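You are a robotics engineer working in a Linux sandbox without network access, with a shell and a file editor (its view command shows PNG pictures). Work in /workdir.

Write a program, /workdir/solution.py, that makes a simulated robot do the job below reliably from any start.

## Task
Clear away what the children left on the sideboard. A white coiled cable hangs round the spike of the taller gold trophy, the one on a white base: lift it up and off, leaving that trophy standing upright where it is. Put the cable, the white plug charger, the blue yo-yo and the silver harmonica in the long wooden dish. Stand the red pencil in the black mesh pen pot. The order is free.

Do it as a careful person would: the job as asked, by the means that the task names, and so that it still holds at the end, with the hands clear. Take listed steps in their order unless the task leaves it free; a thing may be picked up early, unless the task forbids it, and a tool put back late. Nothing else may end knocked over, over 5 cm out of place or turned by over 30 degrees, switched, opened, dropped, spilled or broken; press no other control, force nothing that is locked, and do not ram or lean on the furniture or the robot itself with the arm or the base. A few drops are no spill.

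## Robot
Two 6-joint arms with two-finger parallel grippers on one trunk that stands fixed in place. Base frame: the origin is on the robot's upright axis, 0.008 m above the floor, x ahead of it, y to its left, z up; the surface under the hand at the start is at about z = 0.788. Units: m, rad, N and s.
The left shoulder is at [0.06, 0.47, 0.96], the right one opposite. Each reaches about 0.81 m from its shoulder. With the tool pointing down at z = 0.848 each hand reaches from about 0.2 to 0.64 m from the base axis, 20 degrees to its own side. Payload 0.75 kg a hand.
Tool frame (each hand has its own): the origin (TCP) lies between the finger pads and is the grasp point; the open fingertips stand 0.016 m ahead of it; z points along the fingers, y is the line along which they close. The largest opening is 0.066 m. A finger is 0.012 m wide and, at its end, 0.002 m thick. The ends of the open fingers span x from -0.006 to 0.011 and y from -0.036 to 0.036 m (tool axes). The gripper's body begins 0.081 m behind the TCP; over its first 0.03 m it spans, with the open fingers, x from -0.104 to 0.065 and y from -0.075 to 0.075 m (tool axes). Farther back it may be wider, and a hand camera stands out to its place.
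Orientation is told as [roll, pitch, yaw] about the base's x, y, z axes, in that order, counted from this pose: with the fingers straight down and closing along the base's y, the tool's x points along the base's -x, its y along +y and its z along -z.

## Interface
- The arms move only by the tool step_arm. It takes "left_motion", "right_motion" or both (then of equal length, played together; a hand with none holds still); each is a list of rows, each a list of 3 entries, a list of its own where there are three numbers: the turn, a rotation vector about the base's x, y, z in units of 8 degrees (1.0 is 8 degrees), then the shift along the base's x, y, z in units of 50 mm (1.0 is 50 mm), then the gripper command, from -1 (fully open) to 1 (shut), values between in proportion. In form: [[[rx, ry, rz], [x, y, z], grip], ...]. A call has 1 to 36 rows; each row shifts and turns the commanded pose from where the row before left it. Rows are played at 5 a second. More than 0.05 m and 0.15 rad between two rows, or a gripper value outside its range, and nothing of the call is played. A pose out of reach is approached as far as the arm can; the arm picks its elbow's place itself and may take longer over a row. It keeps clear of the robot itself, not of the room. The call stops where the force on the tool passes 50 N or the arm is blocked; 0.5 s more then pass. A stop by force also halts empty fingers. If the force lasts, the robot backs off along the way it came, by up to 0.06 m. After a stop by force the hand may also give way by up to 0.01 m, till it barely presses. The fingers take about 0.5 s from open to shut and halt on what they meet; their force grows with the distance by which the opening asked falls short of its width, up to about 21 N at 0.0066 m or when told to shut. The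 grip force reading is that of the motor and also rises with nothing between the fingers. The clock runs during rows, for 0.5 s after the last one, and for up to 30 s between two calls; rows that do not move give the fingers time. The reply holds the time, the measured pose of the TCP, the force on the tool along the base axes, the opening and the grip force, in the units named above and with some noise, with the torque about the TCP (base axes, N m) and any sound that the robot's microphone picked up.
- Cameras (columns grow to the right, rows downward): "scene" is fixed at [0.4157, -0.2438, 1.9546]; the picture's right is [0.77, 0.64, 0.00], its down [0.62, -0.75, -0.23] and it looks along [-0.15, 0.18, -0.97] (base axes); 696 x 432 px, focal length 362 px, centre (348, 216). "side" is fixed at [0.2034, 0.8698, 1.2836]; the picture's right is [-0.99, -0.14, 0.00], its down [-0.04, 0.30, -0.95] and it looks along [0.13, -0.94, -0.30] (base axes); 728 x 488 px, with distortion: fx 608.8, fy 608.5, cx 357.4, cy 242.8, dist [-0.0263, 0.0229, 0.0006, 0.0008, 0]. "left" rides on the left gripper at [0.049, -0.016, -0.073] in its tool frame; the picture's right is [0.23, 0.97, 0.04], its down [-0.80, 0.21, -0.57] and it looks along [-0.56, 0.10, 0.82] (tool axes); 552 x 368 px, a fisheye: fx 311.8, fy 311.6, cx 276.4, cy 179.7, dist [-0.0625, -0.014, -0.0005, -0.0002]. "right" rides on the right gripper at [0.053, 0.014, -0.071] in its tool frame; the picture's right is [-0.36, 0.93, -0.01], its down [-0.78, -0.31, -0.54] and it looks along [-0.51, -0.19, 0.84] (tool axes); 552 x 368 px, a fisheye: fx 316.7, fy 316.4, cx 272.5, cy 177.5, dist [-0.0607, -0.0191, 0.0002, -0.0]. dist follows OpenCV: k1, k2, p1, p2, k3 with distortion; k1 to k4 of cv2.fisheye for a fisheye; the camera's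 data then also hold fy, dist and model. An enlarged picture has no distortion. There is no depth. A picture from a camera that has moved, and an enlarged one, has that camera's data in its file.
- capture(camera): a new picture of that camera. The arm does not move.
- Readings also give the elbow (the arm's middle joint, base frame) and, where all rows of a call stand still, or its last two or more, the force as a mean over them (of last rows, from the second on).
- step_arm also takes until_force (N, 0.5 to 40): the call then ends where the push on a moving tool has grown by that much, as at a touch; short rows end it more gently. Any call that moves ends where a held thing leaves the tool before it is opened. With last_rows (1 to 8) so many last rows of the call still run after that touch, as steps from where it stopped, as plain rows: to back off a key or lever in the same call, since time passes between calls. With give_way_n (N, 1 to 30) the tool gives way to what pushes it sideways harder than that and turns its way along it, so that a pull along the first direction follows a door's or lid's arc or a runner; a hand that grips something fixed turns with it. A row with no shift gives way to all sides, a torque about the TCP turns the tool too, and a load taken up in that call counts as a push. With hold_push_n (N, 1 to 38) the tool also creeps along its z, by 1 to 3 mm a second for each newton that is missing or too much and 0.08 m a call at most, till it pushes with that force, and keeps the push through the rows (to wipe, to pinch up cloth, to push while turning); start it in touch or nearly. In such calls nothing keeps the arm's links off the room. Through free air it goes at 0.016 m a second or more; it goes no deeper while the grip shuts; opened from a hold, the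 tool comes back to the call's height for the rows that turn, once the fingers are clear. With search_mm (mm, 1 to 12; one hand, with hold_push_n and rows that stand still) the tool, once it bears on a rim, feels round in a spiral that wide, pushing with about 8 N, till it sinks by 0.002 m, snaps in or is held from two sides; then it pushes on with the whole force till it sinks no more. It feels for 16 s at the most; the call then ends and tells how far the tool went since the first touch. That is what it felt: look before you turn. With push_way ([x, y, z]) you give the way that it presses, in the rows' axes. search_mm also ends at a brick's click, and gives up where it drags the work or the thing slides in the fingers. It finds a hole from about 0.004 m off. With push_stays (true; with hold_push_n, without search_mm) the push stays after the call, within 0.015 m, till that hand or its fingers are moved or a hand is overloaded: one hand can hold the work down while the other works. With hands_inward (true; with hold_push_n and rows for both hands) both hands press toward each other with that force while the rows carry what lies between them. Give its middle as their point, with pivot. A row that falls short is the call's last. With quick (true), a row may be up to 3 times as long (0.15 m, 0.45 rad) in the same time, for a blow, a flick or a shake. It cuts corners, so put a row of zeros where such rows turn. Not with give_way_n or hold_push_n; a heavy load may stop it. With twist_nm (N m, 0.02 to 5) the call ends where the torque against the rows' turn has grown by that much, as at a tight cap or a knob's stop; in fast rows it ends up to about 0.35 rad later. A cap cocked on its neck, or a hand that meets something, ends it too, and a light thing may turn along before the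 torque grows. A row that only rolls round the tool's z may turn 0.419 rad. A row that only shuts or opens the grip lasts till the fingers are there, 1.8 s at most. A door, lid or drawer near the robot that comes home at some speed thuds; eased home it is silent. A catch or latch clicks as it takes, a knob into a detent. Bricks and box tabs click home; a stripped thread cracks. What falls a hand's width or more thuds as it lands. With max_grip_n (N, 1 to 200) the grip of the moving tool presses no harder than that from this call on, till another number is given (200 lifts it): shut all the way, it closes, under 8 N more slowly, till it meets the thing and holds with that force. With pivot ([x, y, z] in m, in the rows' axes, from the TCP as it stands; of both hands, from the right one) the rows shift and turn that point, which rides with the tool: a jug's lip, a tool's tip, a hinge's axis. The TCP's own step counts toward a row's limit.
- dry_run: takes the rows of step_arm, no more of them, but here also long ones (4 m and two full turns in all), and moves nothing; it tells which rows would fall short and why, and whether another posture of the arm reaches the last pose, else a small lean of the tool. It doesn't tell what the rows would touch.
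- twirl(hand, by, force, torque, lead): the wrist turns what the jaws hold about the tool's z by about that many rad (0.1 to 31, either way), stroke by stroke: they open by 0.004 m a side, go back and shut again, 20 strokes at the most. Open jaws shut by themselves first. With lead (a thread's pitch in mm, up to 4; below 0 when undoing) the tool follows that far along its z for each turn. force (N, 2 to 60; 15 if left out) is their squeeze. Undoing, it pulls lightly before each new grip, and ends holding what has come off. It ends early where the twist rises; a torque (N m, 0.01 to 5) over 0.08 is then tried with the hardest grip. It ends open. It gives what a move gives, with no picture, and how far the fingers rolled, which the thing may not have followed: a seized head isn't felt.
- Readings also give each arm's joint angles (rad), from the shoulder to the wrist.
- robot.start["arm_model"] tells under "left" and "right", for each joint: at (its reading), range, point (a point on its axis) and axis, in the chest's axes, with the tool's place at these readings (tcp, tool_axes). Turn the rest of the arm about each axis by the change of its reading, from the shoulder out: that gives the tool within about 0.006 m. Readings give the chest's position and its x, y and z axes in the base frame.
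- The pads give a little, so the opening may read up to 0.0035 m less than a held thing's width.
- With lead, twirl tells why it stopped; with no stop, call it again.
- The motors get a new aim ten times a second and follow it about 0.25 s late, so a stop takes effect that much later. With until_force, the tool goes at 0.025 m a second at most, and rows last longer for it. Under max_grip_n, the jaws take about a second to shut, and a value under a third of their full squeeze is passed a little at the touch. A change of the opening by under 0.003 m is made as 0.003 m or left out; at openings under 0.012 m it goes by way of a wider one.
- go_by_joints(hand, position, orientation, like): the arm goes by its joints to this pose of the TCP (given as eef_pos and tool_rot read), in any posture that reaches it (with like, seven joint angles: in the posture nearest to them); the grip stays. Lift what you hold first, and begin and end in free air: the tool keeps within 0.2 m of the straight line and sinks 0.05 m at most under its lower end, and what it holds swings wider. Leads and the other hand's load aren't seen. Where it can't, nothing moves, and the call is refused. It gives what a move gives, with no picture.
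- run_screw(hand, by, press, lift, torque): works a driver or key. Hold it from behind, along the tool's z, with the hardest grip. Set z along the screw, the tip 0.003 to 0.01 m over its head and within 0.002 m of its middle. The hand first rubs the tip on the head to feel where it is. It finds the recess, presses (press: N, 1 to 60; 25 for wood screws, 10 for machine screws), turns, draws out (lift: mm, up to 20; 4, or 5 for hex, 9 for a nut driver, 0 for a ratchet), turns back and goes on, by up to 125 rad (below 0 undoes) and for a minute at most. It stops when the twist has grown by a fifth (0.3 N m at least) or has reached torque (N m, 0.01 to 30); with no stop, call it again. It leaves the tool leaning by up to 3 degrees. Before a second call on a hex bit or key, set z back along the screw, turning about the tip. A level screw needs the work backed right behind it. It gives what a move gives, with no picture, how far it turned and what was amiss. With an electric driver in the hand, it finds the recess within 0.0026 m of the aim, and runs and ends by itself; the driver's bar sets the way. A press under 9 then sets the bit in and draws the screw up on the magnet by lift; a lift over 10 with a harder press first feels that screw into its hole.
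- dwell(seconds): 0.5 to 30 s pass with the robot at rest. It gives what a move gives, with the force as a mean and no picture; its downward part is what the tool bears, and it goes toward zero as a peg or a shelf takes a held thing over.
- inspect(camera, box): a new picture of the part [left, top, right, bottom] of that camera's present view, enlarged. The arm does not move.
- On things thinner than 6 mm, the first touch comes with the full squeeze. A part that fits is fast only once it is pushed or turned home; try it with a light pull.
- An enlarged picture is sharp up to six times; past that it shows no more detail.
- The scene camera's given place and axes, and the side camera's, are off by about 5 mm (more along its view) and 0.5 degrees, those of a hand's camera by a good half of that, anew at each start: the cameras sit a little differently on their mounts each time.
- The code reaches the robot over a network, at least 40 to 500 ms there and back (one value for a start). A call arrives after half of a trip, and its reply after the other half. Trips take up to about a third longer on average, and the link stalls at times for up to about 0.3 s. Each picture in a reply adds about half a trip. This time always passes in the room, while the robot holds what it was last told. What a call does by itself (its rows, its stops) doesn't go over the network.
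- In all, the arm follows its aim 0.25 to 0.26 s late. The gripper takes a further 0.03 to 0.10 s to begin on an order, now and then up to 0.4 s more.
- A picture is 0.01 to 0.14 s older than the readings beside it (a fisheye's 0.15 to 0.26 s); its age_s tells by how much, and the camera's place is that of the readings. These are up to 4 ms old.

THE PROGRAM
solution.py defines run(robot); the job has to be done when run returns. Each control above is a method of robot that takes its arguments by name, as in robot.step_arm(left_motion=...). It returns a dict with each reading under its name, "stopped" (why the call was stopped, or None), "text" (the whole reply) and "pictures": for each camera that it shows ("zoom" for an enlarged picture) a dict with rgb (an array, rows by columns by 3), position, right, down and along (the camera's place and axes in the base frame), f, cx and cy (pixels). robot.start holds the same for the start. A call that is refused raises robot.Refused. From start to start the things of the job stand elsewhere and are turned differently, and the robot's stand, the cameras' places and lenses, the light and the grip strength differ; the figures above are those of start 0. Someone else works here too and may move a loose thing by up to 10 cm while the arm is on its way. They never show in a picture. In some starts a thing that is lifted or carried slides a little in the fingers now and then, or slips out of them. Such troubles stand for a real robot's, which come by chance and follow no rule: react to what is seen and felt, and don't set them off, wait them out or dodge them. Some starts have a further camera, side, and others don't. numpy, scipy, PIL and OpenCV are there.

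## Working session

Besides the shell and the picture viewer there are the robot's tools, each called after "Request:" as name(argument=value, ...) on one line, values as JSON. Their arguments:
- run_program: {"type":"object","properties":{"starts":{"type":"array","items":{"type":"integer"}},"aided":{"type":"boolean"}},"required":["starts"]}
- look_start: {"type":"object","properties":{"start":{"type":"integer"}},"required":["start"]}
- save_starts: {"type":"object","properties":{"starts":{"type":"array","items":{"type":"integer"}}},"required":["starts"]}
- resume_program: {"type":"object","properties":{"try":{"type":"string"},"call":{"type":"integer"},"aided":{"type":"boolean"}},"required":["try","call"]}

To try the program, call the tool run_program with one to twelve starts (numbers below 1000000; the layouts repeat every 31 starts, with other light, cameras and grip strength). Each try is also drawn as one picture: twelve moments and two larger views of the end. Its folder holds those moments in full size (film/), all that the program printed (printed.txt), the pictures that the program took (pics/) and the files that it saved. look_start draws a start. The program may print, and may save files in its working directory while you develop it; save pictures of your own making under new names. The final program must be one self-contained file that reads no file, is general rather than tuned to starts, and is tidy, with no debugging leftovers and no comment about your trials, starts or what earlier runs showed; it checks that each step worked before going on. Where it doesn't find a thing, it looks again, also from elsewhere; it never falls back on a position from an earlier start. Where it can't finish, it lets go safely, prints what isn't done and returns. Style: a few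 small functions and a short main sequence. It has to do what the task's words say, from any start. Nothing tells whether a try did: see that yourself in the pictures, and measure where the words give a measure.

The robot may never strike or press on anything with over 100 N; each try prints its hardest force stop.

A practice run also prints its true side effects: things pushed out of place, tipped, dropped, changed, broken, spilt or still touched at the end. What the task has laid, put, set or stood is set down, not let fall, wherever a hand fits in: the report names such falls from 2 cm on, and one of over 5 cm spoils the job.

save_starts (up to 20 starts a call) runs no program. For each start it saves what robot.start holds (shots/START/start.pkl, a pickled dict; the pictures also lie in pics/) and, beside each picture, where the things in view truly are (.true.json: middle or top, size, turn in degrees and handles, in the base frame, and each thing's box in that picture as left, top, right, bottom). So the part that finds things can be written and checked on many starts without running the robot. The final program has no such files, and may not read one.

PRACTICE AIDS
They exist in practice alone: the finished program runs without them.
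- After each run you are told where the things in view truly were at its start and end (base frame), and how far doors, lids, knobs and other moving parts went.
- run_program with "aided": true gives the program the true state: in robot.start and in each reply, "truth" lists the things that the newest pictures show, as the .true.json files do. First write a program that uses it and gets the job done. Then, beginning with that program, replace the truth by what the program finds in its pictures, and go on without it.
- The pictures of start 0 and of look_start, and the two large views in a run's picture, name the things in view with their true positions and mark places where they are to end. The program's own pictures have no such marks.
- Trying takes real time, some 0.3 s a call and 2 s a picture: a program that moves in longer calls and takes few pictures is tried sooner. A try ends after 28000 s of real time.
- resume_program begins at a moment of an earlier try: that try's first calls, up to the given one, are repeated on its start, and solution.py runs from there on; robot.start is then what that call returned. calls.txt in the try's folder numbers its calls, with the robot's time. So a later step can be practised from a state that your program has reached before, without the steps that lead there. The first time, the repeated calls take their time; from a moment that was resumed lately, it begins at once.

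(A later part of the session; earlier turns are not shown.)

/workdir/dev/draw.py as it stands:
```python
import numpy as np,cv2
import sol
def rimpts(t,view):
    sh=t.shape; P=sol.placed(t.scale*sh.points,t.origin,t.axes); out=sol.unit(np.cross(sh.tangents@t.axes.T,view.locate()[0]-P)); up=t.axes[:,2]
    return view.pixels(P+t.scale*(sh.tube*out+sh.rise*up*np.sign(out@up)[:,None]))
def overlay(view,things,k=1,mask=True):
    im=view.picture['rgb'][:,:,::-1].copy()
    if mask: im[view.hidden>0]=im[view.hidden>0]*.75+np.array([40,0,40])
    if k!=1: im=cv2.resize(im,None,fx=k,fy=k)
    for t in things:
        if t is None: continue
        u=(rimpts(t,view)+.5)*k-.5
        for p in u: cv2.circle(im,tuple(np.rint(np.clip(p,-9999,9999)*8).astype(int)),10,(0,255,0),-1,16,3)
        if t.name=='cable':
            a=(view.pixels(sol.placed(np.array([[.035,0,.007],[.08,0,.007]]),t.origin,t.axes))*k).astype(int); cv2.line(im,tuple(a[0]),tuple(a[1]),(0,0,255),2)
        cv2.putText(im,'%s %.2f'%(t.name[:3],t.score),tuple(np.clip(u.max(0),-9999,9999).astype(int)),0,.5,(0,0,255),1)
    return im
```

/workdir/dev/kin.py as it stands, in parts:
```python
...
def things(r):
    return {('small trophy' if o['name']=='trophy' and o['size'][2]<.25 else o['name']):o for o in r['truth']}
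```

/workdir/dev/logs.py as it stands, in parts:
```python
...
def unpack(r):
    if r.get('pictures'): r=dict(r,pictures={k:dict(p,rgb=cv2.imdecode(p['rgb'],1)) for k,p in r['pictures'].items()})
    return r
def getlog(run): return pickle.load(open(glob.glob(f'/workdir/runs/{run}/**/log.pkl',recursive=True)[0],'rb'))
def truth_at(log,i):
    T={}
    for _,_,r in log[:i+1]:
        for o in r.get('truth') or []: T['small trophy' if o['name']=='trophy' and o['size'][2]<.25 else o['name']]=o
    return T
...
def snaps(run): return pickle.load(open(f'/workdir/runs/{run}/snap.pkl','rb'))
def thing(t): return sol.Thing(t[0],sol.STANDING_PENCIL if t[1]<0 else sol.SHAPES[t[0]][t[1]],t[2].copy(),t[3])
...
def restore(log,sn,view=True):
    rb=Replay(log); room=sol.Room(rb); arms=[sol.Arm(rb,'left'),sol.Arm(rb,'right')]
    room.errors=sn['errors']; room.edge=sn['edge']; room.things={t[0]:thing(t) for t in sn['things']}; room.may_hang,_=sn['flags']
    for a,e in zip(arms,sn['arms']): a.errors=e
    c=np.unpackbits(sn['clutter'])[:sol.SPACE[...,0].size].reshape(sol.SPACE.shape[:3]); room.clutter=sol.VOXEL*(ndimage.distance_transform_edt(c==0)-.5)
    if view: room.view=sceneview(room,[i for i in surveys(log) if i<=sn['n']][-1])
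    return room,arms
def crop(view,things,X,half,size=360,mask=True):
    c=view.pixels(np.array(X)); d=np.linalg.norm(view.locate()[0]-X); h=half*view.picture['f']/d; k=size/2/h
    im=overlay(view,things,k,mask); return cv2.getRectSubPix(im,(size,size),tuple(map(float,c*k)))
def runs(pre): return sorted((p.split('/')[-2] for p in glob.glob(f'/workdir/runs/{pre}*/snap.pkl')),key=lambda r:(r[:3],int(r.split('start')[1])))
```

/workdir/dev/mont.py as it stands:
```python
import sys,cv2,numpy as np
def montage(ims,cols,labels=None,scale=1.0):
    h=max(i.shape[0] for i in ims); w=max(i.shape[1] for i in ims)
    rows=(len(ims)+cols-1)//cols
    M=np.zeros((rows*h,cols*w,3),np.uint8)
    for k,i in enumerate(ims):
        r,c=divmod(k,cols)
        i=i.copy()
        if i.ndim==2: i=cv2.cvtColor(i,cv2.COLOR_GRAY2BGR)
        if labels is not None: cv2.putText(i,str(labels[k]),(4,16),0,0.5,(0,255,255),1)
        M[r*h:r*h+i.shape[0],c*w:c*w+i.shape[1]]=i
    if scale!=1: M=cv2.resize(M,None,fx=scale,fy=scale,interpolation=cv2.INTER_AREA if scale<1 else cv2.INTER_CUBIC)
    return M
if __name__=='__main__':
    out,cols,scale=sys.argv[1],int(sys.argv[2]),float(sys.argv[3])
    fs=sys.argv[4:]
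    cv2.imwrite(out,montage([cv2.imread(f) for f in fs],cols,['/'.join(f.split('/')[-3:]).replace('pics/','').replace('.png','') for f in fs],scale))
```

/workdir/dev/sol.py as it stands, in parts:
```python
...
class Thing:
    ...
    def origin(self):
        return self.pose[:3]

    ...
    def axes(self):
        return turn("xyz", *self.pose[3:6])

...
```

```bash
cd /workdir/dev && cat logs.py fails.py timeline.py; ls ../runs
```

```text
import pickle,glob,sys,time,cv2,numpy as np
import sol
from draw import *
from mont import montage
np.set_printoptions(precision=1,suppress=True,linewidth=200)
N={'dish':'carved wooden dish','pen pot':'pen pot','cable':'coiled cable','trophy':'trophy','yo-yo':'yo-yo','pencil':'coloured pencil','harmonica':'harmonica','charger':'plug charger'}
def unpack(r):
    if r.get('pictures'): r=dict(r,pictures={k:dict(p,rgb=cv2.imdecode(p['rgb'],1)) for k,p in r['pictures'].items()})
    return r
def getlog(run): return pickle.load(open(glob.glob(f'/workdir/runs/{run}/**/log.pkl',recursive=True)[0],'rb'))
def truth_at(log,i):
    T={}
    for _,_,r in log[:i+1]:
        for o in r.get('truth') or []: T['small trophy' if o['name']=='trophy' and o['size'][2]<.25 else o['name']]=o
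    return T
class End(Exception): pass
class Replay:
    """strict: plays the log in order"""
    class Refused(Exception): pass
    def __init__(s,log,i=0): s.log=log; s.start=unpack(log[0][2]); s.i=i
    def __getattr__(s,name):
        def call(**kw):
            if name=='inspect' and s.log[s.i+1][0]!='inspect': return unpack(s.log[s.i][2])
            s.i+=1
            if s.i>=len(s.log) or s.log[s.i][0]!=name: raise End(s.i,name)
            return unpack(s.log[s.i][2])
        return call
def surveys(log): return [i for i,(n,k,r) in enumerate(log) if n=='capture' and k['camera']=='scene' and i+1<len(log) and log[i+1][0]=='inspect']
def handshots(log,side=None): return [i for i,(n,k,r) in enumerate(log) if n=='capture' and k['camera'] in ((side,) if side else ('left','right'))]
def survey(room,i):
    log=room.robot.log; j=i+1
    while j<len(log) and log[j][0]=='inspect': j+=1
    parts=[unpack(log[k][2])['pictures']['zoom'] for k in range(i+1,j)]
    op=sol.overhead_picture; sol.overhead_picture=lambda w,p,t:op(w,parts,t)
    room.robot.i=i-1; room.survey(); sol.overhead_picture=op
def handview(room,arm,i):
    room.robot.i=i-2; return arm.look(room)
def setup(run):
    log=getlog(run); rb=Replay(log); room=sol.Room(rb); arms=[sol.Arm(rb,'left'),sol.Arm(rb,'right')]
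    survey(room,surveys(log)[0]); return log,room,arms
def roompic(room):
    v=room.view; im=overlay(v,room.things.values(),mask=False)
    for k,col in((2,(255,255,0)),(20,(255,0,255))):
        for p in v.pixels(sol.SPACE[:,:,0][room.clutter[:,:,k]<0]+sol.UP*room.table): cv2.circle(im,(int(p[0])+k//8,int(p[1])),1,col,-1)
    y=np.array([-.7,.7]); e=v.pixels(sol.vectors(room.edge[0]+room.edge[1]*y,y,room.table)).astype(int); cv2.line(im,tuple(e[0]),tuple(e[1]),(0,0,255),1)
    return im[150:790,100:1350]
from scipy import ndimage
def snaps(run): return pickle.load(open(f'/workdir/runs/{run}/snap.pkl','rb'))
def thing(t): return sol.Thing(t[0],sol.STANDING_PENCIL if t[1]<0 else sol.SHAPES[t[0]][t[1]],t[2].copy(),t[3])
def sceneview(room,i,arm=None):
    log=room.robot.log; j=i+1
    while j<len(log) and log[j][0]=='inspect': j+=1
    parts=[unpack(log[k][2])['pictures']['zoom'] for k in range(i+1,j)]
    op=sol.overhead_picture; sol.overhead_picture=lambda w,p,t:op(w,parts,t)
    room.robot.i=i-1; v=room.scene_view(False,arm); sol.overhead_picture=op; return v
def restore(log,sn,view=True):
    rb=Replay(log); room=sol.Room(rb); arms=[sol.Arm(rb,'left'),sol.Arm(rb,'right')]
    room.errors=sn['errors']; room.edge=sn['edge']; room.things={t[0]:thing(t) for t in sn['things']}; room.may_hang,_=sn['flags']
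    for a,e in zip(arms,sn['arms']): a.errors=e
    c=np.unpackbits(sn['clutter'])[:sol.SPACE[...,0].size].reshape(sol.SPACE.shape[:3]); room.clutter=sol.VOXEL*(ndimage.distance_transform_edt(c==0)-.5)
    if view: room.view=sceneview(room,[i for i in surveys(log) if i<=sn['n']][-1])
    return room,arms
def crop(view,things,X,half,size=360,mask=True):
    c=view.pixels(np.array(X)); d=np.linalg.norm(view.locate()[0]-X); h=half*view.picture['f']/d; k=size/2/h
    im=overlay(view,things,k,mask); return cv2.getRectSubPix(im,(size,size),tuple(map(float,c*k)))
def runs(pre): return sorted((p.split('/')[-2] for p in glob.glob(f'/workdir/runs/{pre}*/snap.pkl')),key=lambda r:(r[:3],int(r.split('start')[1])))
import sys,glob,re
for d in sorted(glob.glob('/workdir/runs/'+sys.argv[1]+'*')):
    try: L=open(d+'/notes.txt').read().split('\n')
    except Exception: continue
    print('==',d[14:],[re.search(r'\(.*\)',l).group() for l in L if 'adjust' in l][-1:]); cur=[]
    for l in L:
        if 'MOVE' in l: cur=[l.split(' [')[0]]
        elif 'grip 66.0 ->' in l or 'pick_up' in l or ('route' in l and 'None' not in l): pass
        else: cur.append(re.sub(r' +',' ',l))
        if 'END False' in l: print(' ; '.join(cur))
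from logs import *
for run in runs(sys.argv[1]):
    log=getlog(run); last={}; line=run
    for i,(n,k,r) in enumerate(log):
        for o in r.get('truth') or []:
            nm='small trophy' if o['name']=='trophy' and o['size'][2]<.25 else o['name']
            if not any(a in nm for a in sys.argv[2:]): continue
            c=np.array(o['centre'])
            if nm not in last: last[nm]=c
            if np.linalg.norm(c-last[nm])>.0045: line+=' | %d %s %s'%(i,nm[-5:],np.rint((c-last[nm])*1e3).astype(int)); last[nm]=c
    print(line)
003_start0
004_start0
004_start31
004_start62
005_start0
005_start17
005_start5
006_start0
006_start1
006_start11
006_start13
006_start14
006_start18
006_start2
006_start28
006_start3
006_start6
006_start8
006_start9
007_start0
007_start13
007_start3
007_start9
008_start0
008_start1
008_start2
008_start3
008_start6
008_start9
009_start10
009_start11
009_start12
009_start13
009_start14
009_start4
009_start5
009_start7
```

```bash
cd /workdir/runs/009_start12 && grep -v "^\[[0-9 .]*\]   \|route" notes.txt | cut -c1-260 | tail -70
```

```text
[54 130.5] calibrate None cpu 28.8
[61 130.5] SURVEY  |dish 0.75 2 2 |pen  0.67 4 1 |cabl 0.87 15 -5 |trop 0.27 6 0 |yo-y 0.83 1 1 |penc 0.83 -2 1 |harm 0.86 2 1 |char 0.84 5 -1
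[72 190.8] study_trophy True cpu 3.0
[72 190.8] plan left cable dish 15.5 cpu 3.0
[72 190.8] plan right cable dish 564.6 cpu 0.6
[72 190.8] plan left cable table 12.1 cpu 3.0
[72 190.8] plan right cable table 549.7 cpu 0.5
[72 190.8] MOVE left cable table 12.1 [1.99, 0.15, 1.05, -0.3, -0.04, 0.05, -0.09, -0.06, -0.24, -0.71, -0.27, -0.61, -0.2, -0.2, 1.92]
[78 209.7] still_there trophy True
[88 225.8] pick_up True cpu 1.1
[90 227.1] LIFTED centre over tip [-11.  12.  32.]
[98 245.7] set_down True cpu 1.1
[98 245.7] END True hover fix [0. 0. 0.] 0.83
[107 251.8] SURVEY  |dish 0.75 2 2 |pen  0.66 5 1 |cabl 0.67 6 -16 |trop 0.53 -5 1 |yo-y 0.83 1 1 |penc 0.82 -2 1 |harm 0.76 2 1 |char 0.85 5 -1
[107 251.8] plan left yo-yo dish 5.0 cpu 2.3
[107 251.8] plan right yo-yo dish 2.4 cpu 2.4
[107 251.8] MOVE right yo-yo dish 2.4 [-0.57, -0.08, -0.61, 0.03, 0.0, 0.3, 0.14, 0.02, 0.04, 0.63, -0.14, -0.25, 0.04, 0.08, -2.61]
[118 281.1] pick_up False cpu 0.3
[118 281.1] END False hover fix [-0.   0.6  0. ] 0.93
[127 289.2] SURVEY  |dish 0.75 2 2 |pen  0.62 4 1 |cabl 0.66 6 -17 |trop 0.45 2 1 |yo-y 0.83 2 1 |penc 0.82 -2 1 |harm 0.76 2 1 |char 0.84 5 -1
[127 289.2] plan left yo-yo dish 4.7 cpu 2.3
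[127 289.2] plan right yo-yo dish 2.3 cpu 2.2
[127 289.2] MOVE right yo-yo dish 2.3 [0.02, 0.03, -0.56, 0.16, 0.04, -0.19, 0.06, 0.02, -0.0, 0.65, 0.02, -0.83, -0.15, -0.02, -1.56]
[140 320.2] pick_up True cpu 0.2
[144 327.0] still_there dish True
[150 337.2] set_down True cpu 0.9
[150 337.2] END True hover fix [-0.1  0.2  0. ] 0.93
[158 344.7] SURVEY  |dish 0.75 2 2 |pen  0.61 2 -2 |cabl 0.65 6 -17 |trop 0.45 2 1 |yo-y* 0.92 3 1 |penc 0.82 -2 1 |harm 0.76 2 1 |char 0.85 5 -1
[158 344.7] plan left charger dish 9.1 cpu 3.0
[158 344.7] plan right charger dish 0.9 cpu 3.1
[158 344.7] MOVE right charger dish 0.9 [2.04, -0.02, -0.13, -0.0, -0.0, -0.02, 0.0, 0.03, -0.06, 0.03, 0.21, -0.99, 0.03, -0.03, 1.89]
[170 374.9] pick_up True cpu 0.2
[175 382.0] still_there dish True
[181 391.7] set_down True cpu 0.9
[181 391.7] END True hover fix [-1.1 -0.9  0. ] 0.94
[189 398.8] SURVEY  |dish 0.75 2 2 |pen  0.64 2 -2 |cabl 0.64 6 -17 |trop 0.45 2 1 |yo-y* 0.92 3 1 |penc 0.81 -3 1 |harm 0.76 2 1 |char* 0.96 3 -1
[189 398.8] plan left harmonica dish 13.4 cpu 2.7
[189 398.8] plan right harmonica dish 0.7 cpu 2.6
[189 398.8] MOVE right harmonica dish 0.7 [1.18, -0.27, -0.04, 0.03, 0.0, -0.08, -0.01, -0.02, -0.09, -0.5, -0.07, -0.06, 0.01, -0.0, 0.56]
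[201 426.9] pick_up True cpu 0.2
[206 433.2] still_there dish True
[212 443.3] set_down True cpu 0.9
[212 443.3] END True hover fix [-2.2 -0.8  0. ] 0.74
[220 447.6] SURVEY  |dish 0.75 3 1 |pen  0.64 2 -2 |cabl 0.71 -9 -10 |trop 0.45 2 1 |yo-y* 0.92 2 1 |pencil NONE |harm* 0.94 3 2 |char* 0.97 4 -2
[220 447.6] plan left cable dish 17.0 cpu 2.8
[220 447.6] plan right cable dish 5.0 cpu 2.9
[220 447.6] MOVE right cable dish 5.0 [-1.14, 0.11, -0.08, -0.06, 0.01, -0.06, 0.02, -0.04, 0.05, -0.64, 0.35, 0.29, 0.23, -0.11, 0.95]
[232 479.1] pick_up True cpu 0.2
[236 483.7] still_there dish True
[242 493.5] set_down True cpu 0.9
[242 493.5] END True hover fix [-2.2 -0.5  0. ] 0.73
[250 498.4] SURVEY  |dish 0.69 3 2 |pen  0.63 4 1 |cabl* 0.72 -1 -18 |trop 0.45 2 1 |yo-y* 0.92 2 1 |pencil NONE |harm* 0.94 3 2 |char* 0.75 4 -1
[272 563.7] look_for None cpu 4.2
[279 563.7] SURVEY  |dish 0.70 3 2 |pen  0.63 4 1 |cabl* 0.75 -2 -17 |trop 0.45 2 1 |yo-y* 0.92 2 1 |pencil NONE |harm* 0.94 3 2 |char* 0.75 4 -2
[303 632.2] look_for None cpu 4.5
[310 632.2] SURVEY  |dish 0.70 3 2 |pen  0.61 4 1 |cabl* 0.74 -2 -17 |trop 0.45 2 1 |yo-y* 0.92 2 1 |pencil NONE |harm* 0.94 3 2 |char* 0.75 4 -2
[332 699.0] look_for None cpu 5.1
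[339 699.0] SURVEY  |dish 0.69 3 2 |pen  0.59 2 -2 |cabl* 0.74 -2 -17 |trop 0.45 2 1 |yo-y* 0.92 2 1 |pencil NONE |harm* 0.94 3 2 |char* 0.75 4 -2
[364 776.7] look_for None cpu 4.3
[371 776.7] SURVEY  |dish 0.69 3 2 |pen  0.59 2 -2 |cabl* 0.75 -2 -17 |trop 0.45 2 1 |yo-y* 0.92 2 1 |pencil NONE |harm* 0.94 3 2 |char* 0.75 4 -2
[382 809.5] look_for None cpu 1.3
[382 809.5] plan left pencil pen pot 4304.8 cpu 0.4
[382 809.5] plan right pencil pen pot 20.7 cpu 2.3
[382 809.5] MOVE right pencil pen pot 20.7 [1.46, -0.28, 0.5, 0.01, 0.02, 0.1, 0.02, -0.38, 0.21, -0.58, -0.38, -0.94, 0.21, -0.09, 1.19]
[386 821.0] MISSED pencil
[386 821.0] pick_up False cpu 0.1
[386 821.0] END False hover fix [0. 0. 0.] 0.57
[394 825.8] SURVEY  |dish 0.69 3 2 |pen  0.63 3 -2 |cabl* 0.74 -2 -17 |trop 0.45 2 1 |yo-y* 0.92 2 1 |pencil NONE |harm* 0.94 3 2 |char* 0.75 4 -2
[414 891.6] look_for None cpu 4.3
[421 891.6] SURVEY  |dish 0.70 3 2 |pen  0.63 3 -2 |cabl* 0.74 -2 -17 |trop 0.45 2 1 |yo-y* 0.92 2 1 |pencil NONE |harm* 0.94 3 2 |char* 0.74 4 -2
```

```bash
cd /workdir/dev && python3 timeline.py 009_start12 pencil && cat > v20.py <<'E'
from logs import *
run='009_start12'; log=getlog(run); S=snaps(run)
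ims=[]
for n in (189,220,250):
    sn=[s for s in S if s['n']==n and s['tag']=='survey'][0]
    room,arms=restore(log,sn)
    ims.append(crop(room.view,[],[.47,-.07,room.table],.16,480,False))
T=truth_at(log,250)['coloured pencil']; print(T); print(truth_at(log,189)['coloured pencil'])
cv2.imwrite('../view/m1.png',np.hstack(ims))
E
python3 v20.py; cat draw.py mont.py
```

```text
009_start12 | 202 encil [79 -9  0] | 230 encil [-6  0  0]
{'name': 'coloured pencil', 'centre': [0.477, -0.065, 0.8], 'size': [0.008, 0.007, 0.15], 'yaw': -41.0, 'tilt': 90, 'foot_top_z': [0.796, 0.803]}
{'name': 'coloured pencil', 'centre': [0.404, -0.056, 0.8], 'size': [0.008, 0.007, 0.15], 'yaw': -90.0, 'tilt': 90, 'foot_top_z': [0.796, 0.803]}
import numpy as np,cv2
import sol
def rimpts(t,view):
    sh=t.shape; P=sol.placed(t.scale*sh.points,t.origin,t.axes); out=sol.unit(np.cross(sh.tangents@t.axes.T,view.locate()[0]-P)); up=t.axes[:,2]
    return view.pixels(P+t.scale*(sh.tube*out+sh.rise*up*np.sign(out@up)[:,None]))
def overlay(view,things,k=1,mask=True):
    im=view.picture['rgb'][:,:,::-1].copy()
    if mask: im[view.hidden>0]=im[view.hidden>0]*.75+np.array([40,0,40])
    if k!=1: im=cv2.resize(im,None,fx=k,fy=k)
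    for t in things:
        if t is None: continue
        u=(rimpts(t,view)+.5)*k-.5
        for p in u: cv2.circle(im,tuple(np.rint(np.clip(p,-9999,9999)*8).astype(int)),10,(0,255,0),-1,16,3)
        if t.name=='cable':
            a=(view.pixels(sol.placed(np.array([[.035,0,.007],[.08,0,.007]]),t.origin,t.axes))*k).astype(int); cv2.line(im,tuple(a[0]),tuple(a[1]),(0,0,255),2)
        cv2.putText(im,'%s %.2f'%(t.name[:3],t.score),tuple(np.clip(u.max(0),-9999,9999).astype(int)),0,.5,(0,0,255),1)
    return im
import sys,cv2,numpy as np
def montage(ims,cols,labels=None,scale=1.0):
    h=max(i.shape[0] for i in ims); w=max(i.shape[1] for i in ims)
    rows=(len(ims)+cols-1)//cols
    M=np.zeros((rows*h,cols*w,3),np.uint8)
    for k,i in enumerate(ims):
        r,c=divmod(k,cols)
        i=i.copy()
        if i.ndim==2: i=cv2.cvtColor(i,cv2.COLOR_GRAY2BGR)
        if labels is not None: cv2.putText(i,str(labels[k]),(4,16),0,0.5,(0,255,255),1)
        M[r*h:r*h+i.shape[0],c*w:c*w+i.shape[1]]=i
    if scale!=1: M=cv2.resize(M,None,fx=scale,fy=scale,interpolation=cv2.INTER_AREA if scale<1 else cv2.INTER_CUBIC)
    return M
if __name__=='__main__':
    out,cols,scale=sys.argv[1],int(sys.argv[2]),float(sys.argv[3])
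    fs=sys.argv[4:]
    cv2.imwrite(out,montage([cv2.imread(f) for f in fs],cols,['/'.join(f.split('/')[-3:]).replace('pics/','').replace('.png','') for f in fs],scale))
```

View /workdir/view/m1.png

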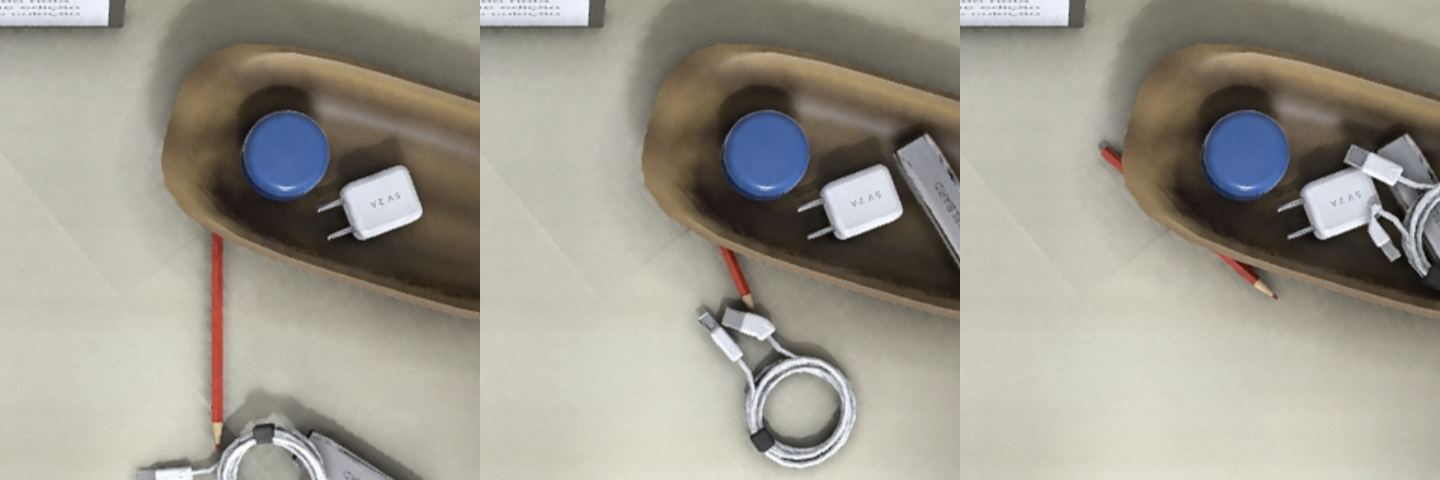

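```bash
cd /workdir/dev && python3 timeline.py 009_start12 pencil cable harm && awk '/^\[189 /,/^\[212 /' ../runs/009_start12/notes.txt | cut -c1-200 && cat > v20.py <<'E'
from logs import *
run='009_start12'; log=getlog(run); S=snaps(run)
ims=[]
sn=[s for s in S if s['n']==189 and s['tag']=='survey'][0]
room,arms=restore(log,sn)
ims.append(crop(room.view,room.things.values(),[.35,-.07,room.table],.16,480,False))
for i in range(189,215):
    if log[i][0]=='capture':
        r=unpack(log[i][2]); 
        for k,p in r['pictures'].items(): ims.append(p['rgb'][:,:,::-1]); print(i,k)
cv2.imwrite('../view/m1.png',montage(ims[:4],2))
E
python3 v20.py; cat ../runs/009_start12/printed.txt | tail -5; ls ../runs/009_start12
```

```text
009_start12 | 84 cable [4 8 0] | 85 cable [-1 -2 21] | 86 cable [ 1  3 40] | 87 cable [ 1  0 39] | 88 cable [ 0  0 42] | 91 cable [ -73 -125  115] | 92 cable [ -60 -149 -416] | 93 cable [ 1  0 -8] | 94 cable [-1  0 -7] | 95 cable [  1   0 -11] | 96 cable [ 1 -2 -4] | 97 cable [ -4   5 -15] | 200 cable [-1  3 11] | 200 onica [-2  1 24] | 201 cable [ 12 -12  20] | 201 onica [ 0  0 38] | 202 cable [ 98 -25  16] | 202 onica [91 -8 22] | 202 encil [79 -9  0] | 203 cable [-48  -4 -54] | 203 onica [ 90 -60 -11] | 207 onica [  1   0 -15] | 208 onica [  0   1 -15] | 209 onica [ -1  -1 -16] | 210 onica [  0   1 -13] | 211 onica [ 0  0 -5] | 230 cable [ 1 -6  3] | 230 encil [-6  0  0] | 231 cable [-1  1 13] | 232 cable [ 0  0 40] | 233 cable [ 109 -101   32] | 237 cable [  0  -1 -15] | 238 cable [ -1   1 -16] | 239 cable [  2   0 -14] | 240 cable [ -2  -1 -14]
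[189 398.8] SURVEY  |dish 0.75 2 2 |pen  0.64 2 -2 |cabl 0.64 6 -17 |trop 0.45 2 1 |yo-y* 0.92 3 1 |penc 0.81 -3 1 |harm 0.76 2 1 |char* 0.96 3 -1
[189 398.8] plan left harmonica dish 13.4 cpu 2.7
[189 398.8] plan right harmonica dish 0.7 cpu 2.6
[189 398.8] MOVE right harmonica dish 0.7 [1.18, -0.27, -0.04, 0.03, 0.0, -0.08, -0.01, -0.02, -0.09, -0.5, -0.07, -0.06, 0.01, -0.0, 0.56]
[190 410.5]   grip 66.0 -> 65.5
[190 410.5] route ('right', 1) cpu 0.0
[194 417.2]   grip 41.8 -> 41.3
[198 422.2]   slide True [ 0.5 -0.7 -0.3] [1.4 0.8 5.3] w 41.3
[199 423.6]   grip 0.0 -> 27.3
[200 425.1]   slide True [-0.6 -0.2 -1.2] [ 0.1 -0.2 -9.6] w 27.3
[201 426.9]   slide True [-0.6 -0.4  0.3] [-0.1 -1.2 -9.6] w 27.3
[201 426.9] pick_up True cpu 0.2
[201 426.9] route ('right', 2) cpu 0.0
[206 433.2] still_there dish True
[210 439.3]   slide True [-0.2  0.6  0.8] [3.5 1.9 5.7] w 27.3
[211 441.1]   grip 41.3 -> 41.3
[212 443.3]   slide True [0.4 1.9 2.3] [-0.8 -0.3 -8.1] w 41.3
193 right
204 scene
206 right
214 scene
Not done: the pencil is not in the pen pot.
l:cab>tab r:yo->dis FAIL r:yo->dis r:cha>dis r:har>dis r:cab>dis NOPLAN:pen NOPLAN:pen NOPLAN:pen NOPLAN:pen r:pen>pen FAIL NOPLAN:pen
calls.txt
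film
film.png
log.pkl
notes.txt
pics
printed.txt
snap.pkl
solution.py
```

View /workdir/view/m1.png

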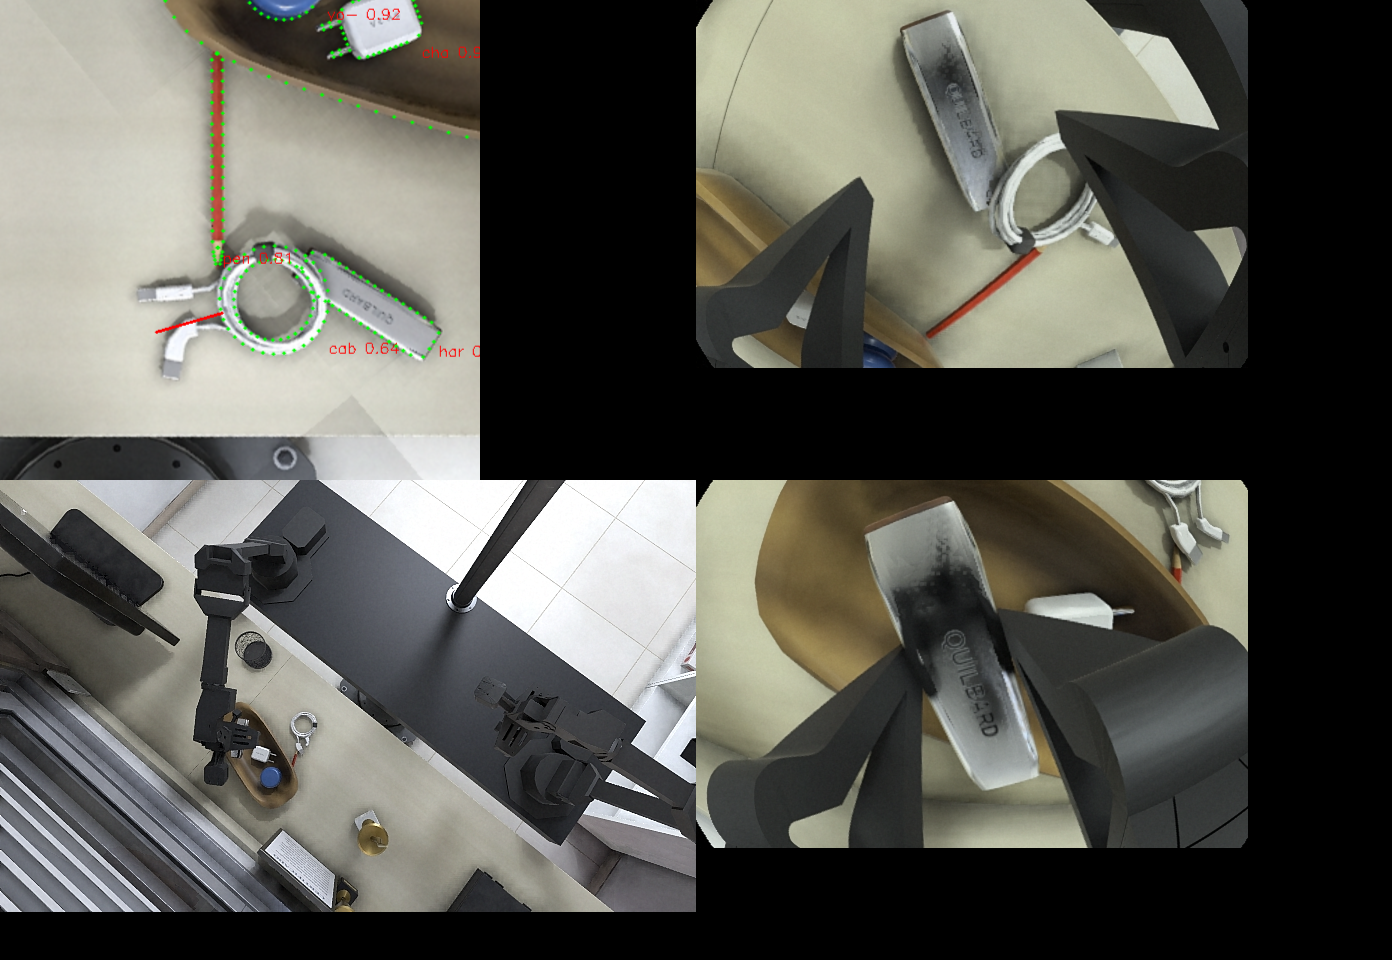

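```bash
cd /workdir/dev && cat > t20.py <<'E'
from logs import *
for run in runs('007')+runs('008')+runs('009'):
    log=getlog(run); S=snaps(run)
    for sn in S:
        if sn['tag']=='move' and sn['move'][1][0]=='cable' and sn['move'][1][2][2]>.95:
            th={t[0]:thing(t) for t in sn['things']}; T=truth_at(log,sn['n']); tr=T['trophy']; H=tr['foot_top_z'][1]-tr['foot_top_z'][0]
            table=.795+sn['errors'][6]; c=th['cable']; ring=c.origin+c.axes[:,2]*.007
            print(run,'H %.0f true sc %.3f est %.3f ring %.1f ring/sc %.1f tilt %.0f'%(H*1e3,H/.334,th['trophy'].scale,(ring[2]-table)*1e3,(ring[2]-table)*334/H,np.degrees(np.arccos(c.axes[2,2]))),'xy err',(th['trophy'].origin[:2]-tr['centre'][:2])*1e3,'ring off',(ring[:2]-th['trophy'].origin[:2])*1e3,'tab %.1f'%((table-tr['foot_top_z'][0])*1e3),'%.2f'%th['trophy'].score)
            break
E
python3 t20.py; cat vcable.py
```

```text
008_start0 H 347 true sc 1.039 est 1.047 ring 233.0 ring/sc 224.3 tilt 4 xy err [ 0.6 -1.1] ring off [0.3 5. ] tab -1.0 0.61
008_start1 H 316 true sc 0.946 est 0.949 ring 208.8 ring/sc 220.7 tilt 21 xy err [1.5 1.7] ring off [-22.   -8.6] tab -0.5 0.69
008_start2 H 325 true sc 0.973 est 0.989 ring 220.7 ring/sc 226.8 tilt 2 xy err [ 2.8 -0.6] ring off [ 4.3 -9.6] tab -4.0 0.56
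008_start3 H 330 true sc 0.988 est 1.000 ring 221.7 ring/sc 224.4 tilt 8 xy err [ 0.5 -1.5] ring off [3.9 5.9] tab -4.9 0.60
008_start6 H 341 true sc 1.021 est 0.991 ring 221.7 ring/sc 217.2 tilt 12 xy err [1.6 3.4] ring off [4.5 3.1] tab -2.5 0.65
008_start9 H 344 true sc 1.030 est 1.040 ring 232.2 ring/sc 225.5 tilt 7 xy err [1.3 1.3] ring off [-3.3  1.6] tab -1.5 0.46
009_start4 H 340 true sc 1.018 est 0.977 ring 229.9 ring/sc 225.8 tilt 2 xy err [ 1.8 -0.9] ring off [-7.   1.5] tab -2.0 0.49
009_start5 H 326 true sc 0.976 est 0.974 ring 219.9 ring/sc 225.3 tilt 1 xy err [-0.2  1.7] ring off [-5.  -0.6] tab 0.2 0.50
009_start7 H 344 true sc 1.030 est 0.959 ring 231.4 ring/sc 224.6 tilt 1 xy err [-0.1 -4. ] ring off [2.2 1.4] tab -2.4 0.60
009_start10 H 341 true sc 1.021 est 1.028 ring 229.1 ring/sc 224.4 tilt 1 xy err [-1.   0.2] ring off [4.7 3.3] tab -1.5 0.49
009_start11 H 319 true sc 0.955 est 0.961 ring 213.3 ring/sc 223.3 tilt 34 xy err [ 2.9 -1.9] ring off [ 2.  20.6] tab -0.4 0.60
009_start12 H 329 true sc 0.985 est 0.991 ring 221.7 ring/sc 225.1 tilt 3 xy err [ 2.2 -1.4] ring off [ 2.8 -0.1] tab -0.3 0.53
009_start13 H 326 true sc 0.976 est 1.003 ring 227.6 ring/sc 233.2 tilt 16 xy err [-1.4  1.9] ring off [-0.5  5. ] tab -4.9 0.64
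009_start14 H 316 true sc 0.946 est 0.962 ring 211.8 ring/sc 223.9 tilt 27 xy err [-1.6 -0.5] ring off [-20.8   9.8] tab -3.8 0.69
from logs import *
ims=[];lab=[]
for run in [r for p in sys.argv[1:] for r in runs(p)]:
    log=getlog(run); SN=snaps(run); mv=[k for k,s in enumerate(SN) if s['tag']=='move' and s['move'][1][0]=='cable']
    if not mv: continue
    k=mv[0]; room,arms=restore(log,SN[k]); th=[room.things['cable'],room.things['trophy']]
    H=[i for i in handshots(log,'left') if i>SN[1]['n']][:3]+[[i for i in handshots(log) if i>SN[k]['n']][0]]
    for v in [room.view]+[handview(room,arms[log[i][1]['camera']=='right'],i) for i in H]: ims.append(crop(v,th,th[0].origin,.1,330)); lab.append(run[4:])
cv2.imwrite('../view/m1.png',montage(ims,5,lab))
```

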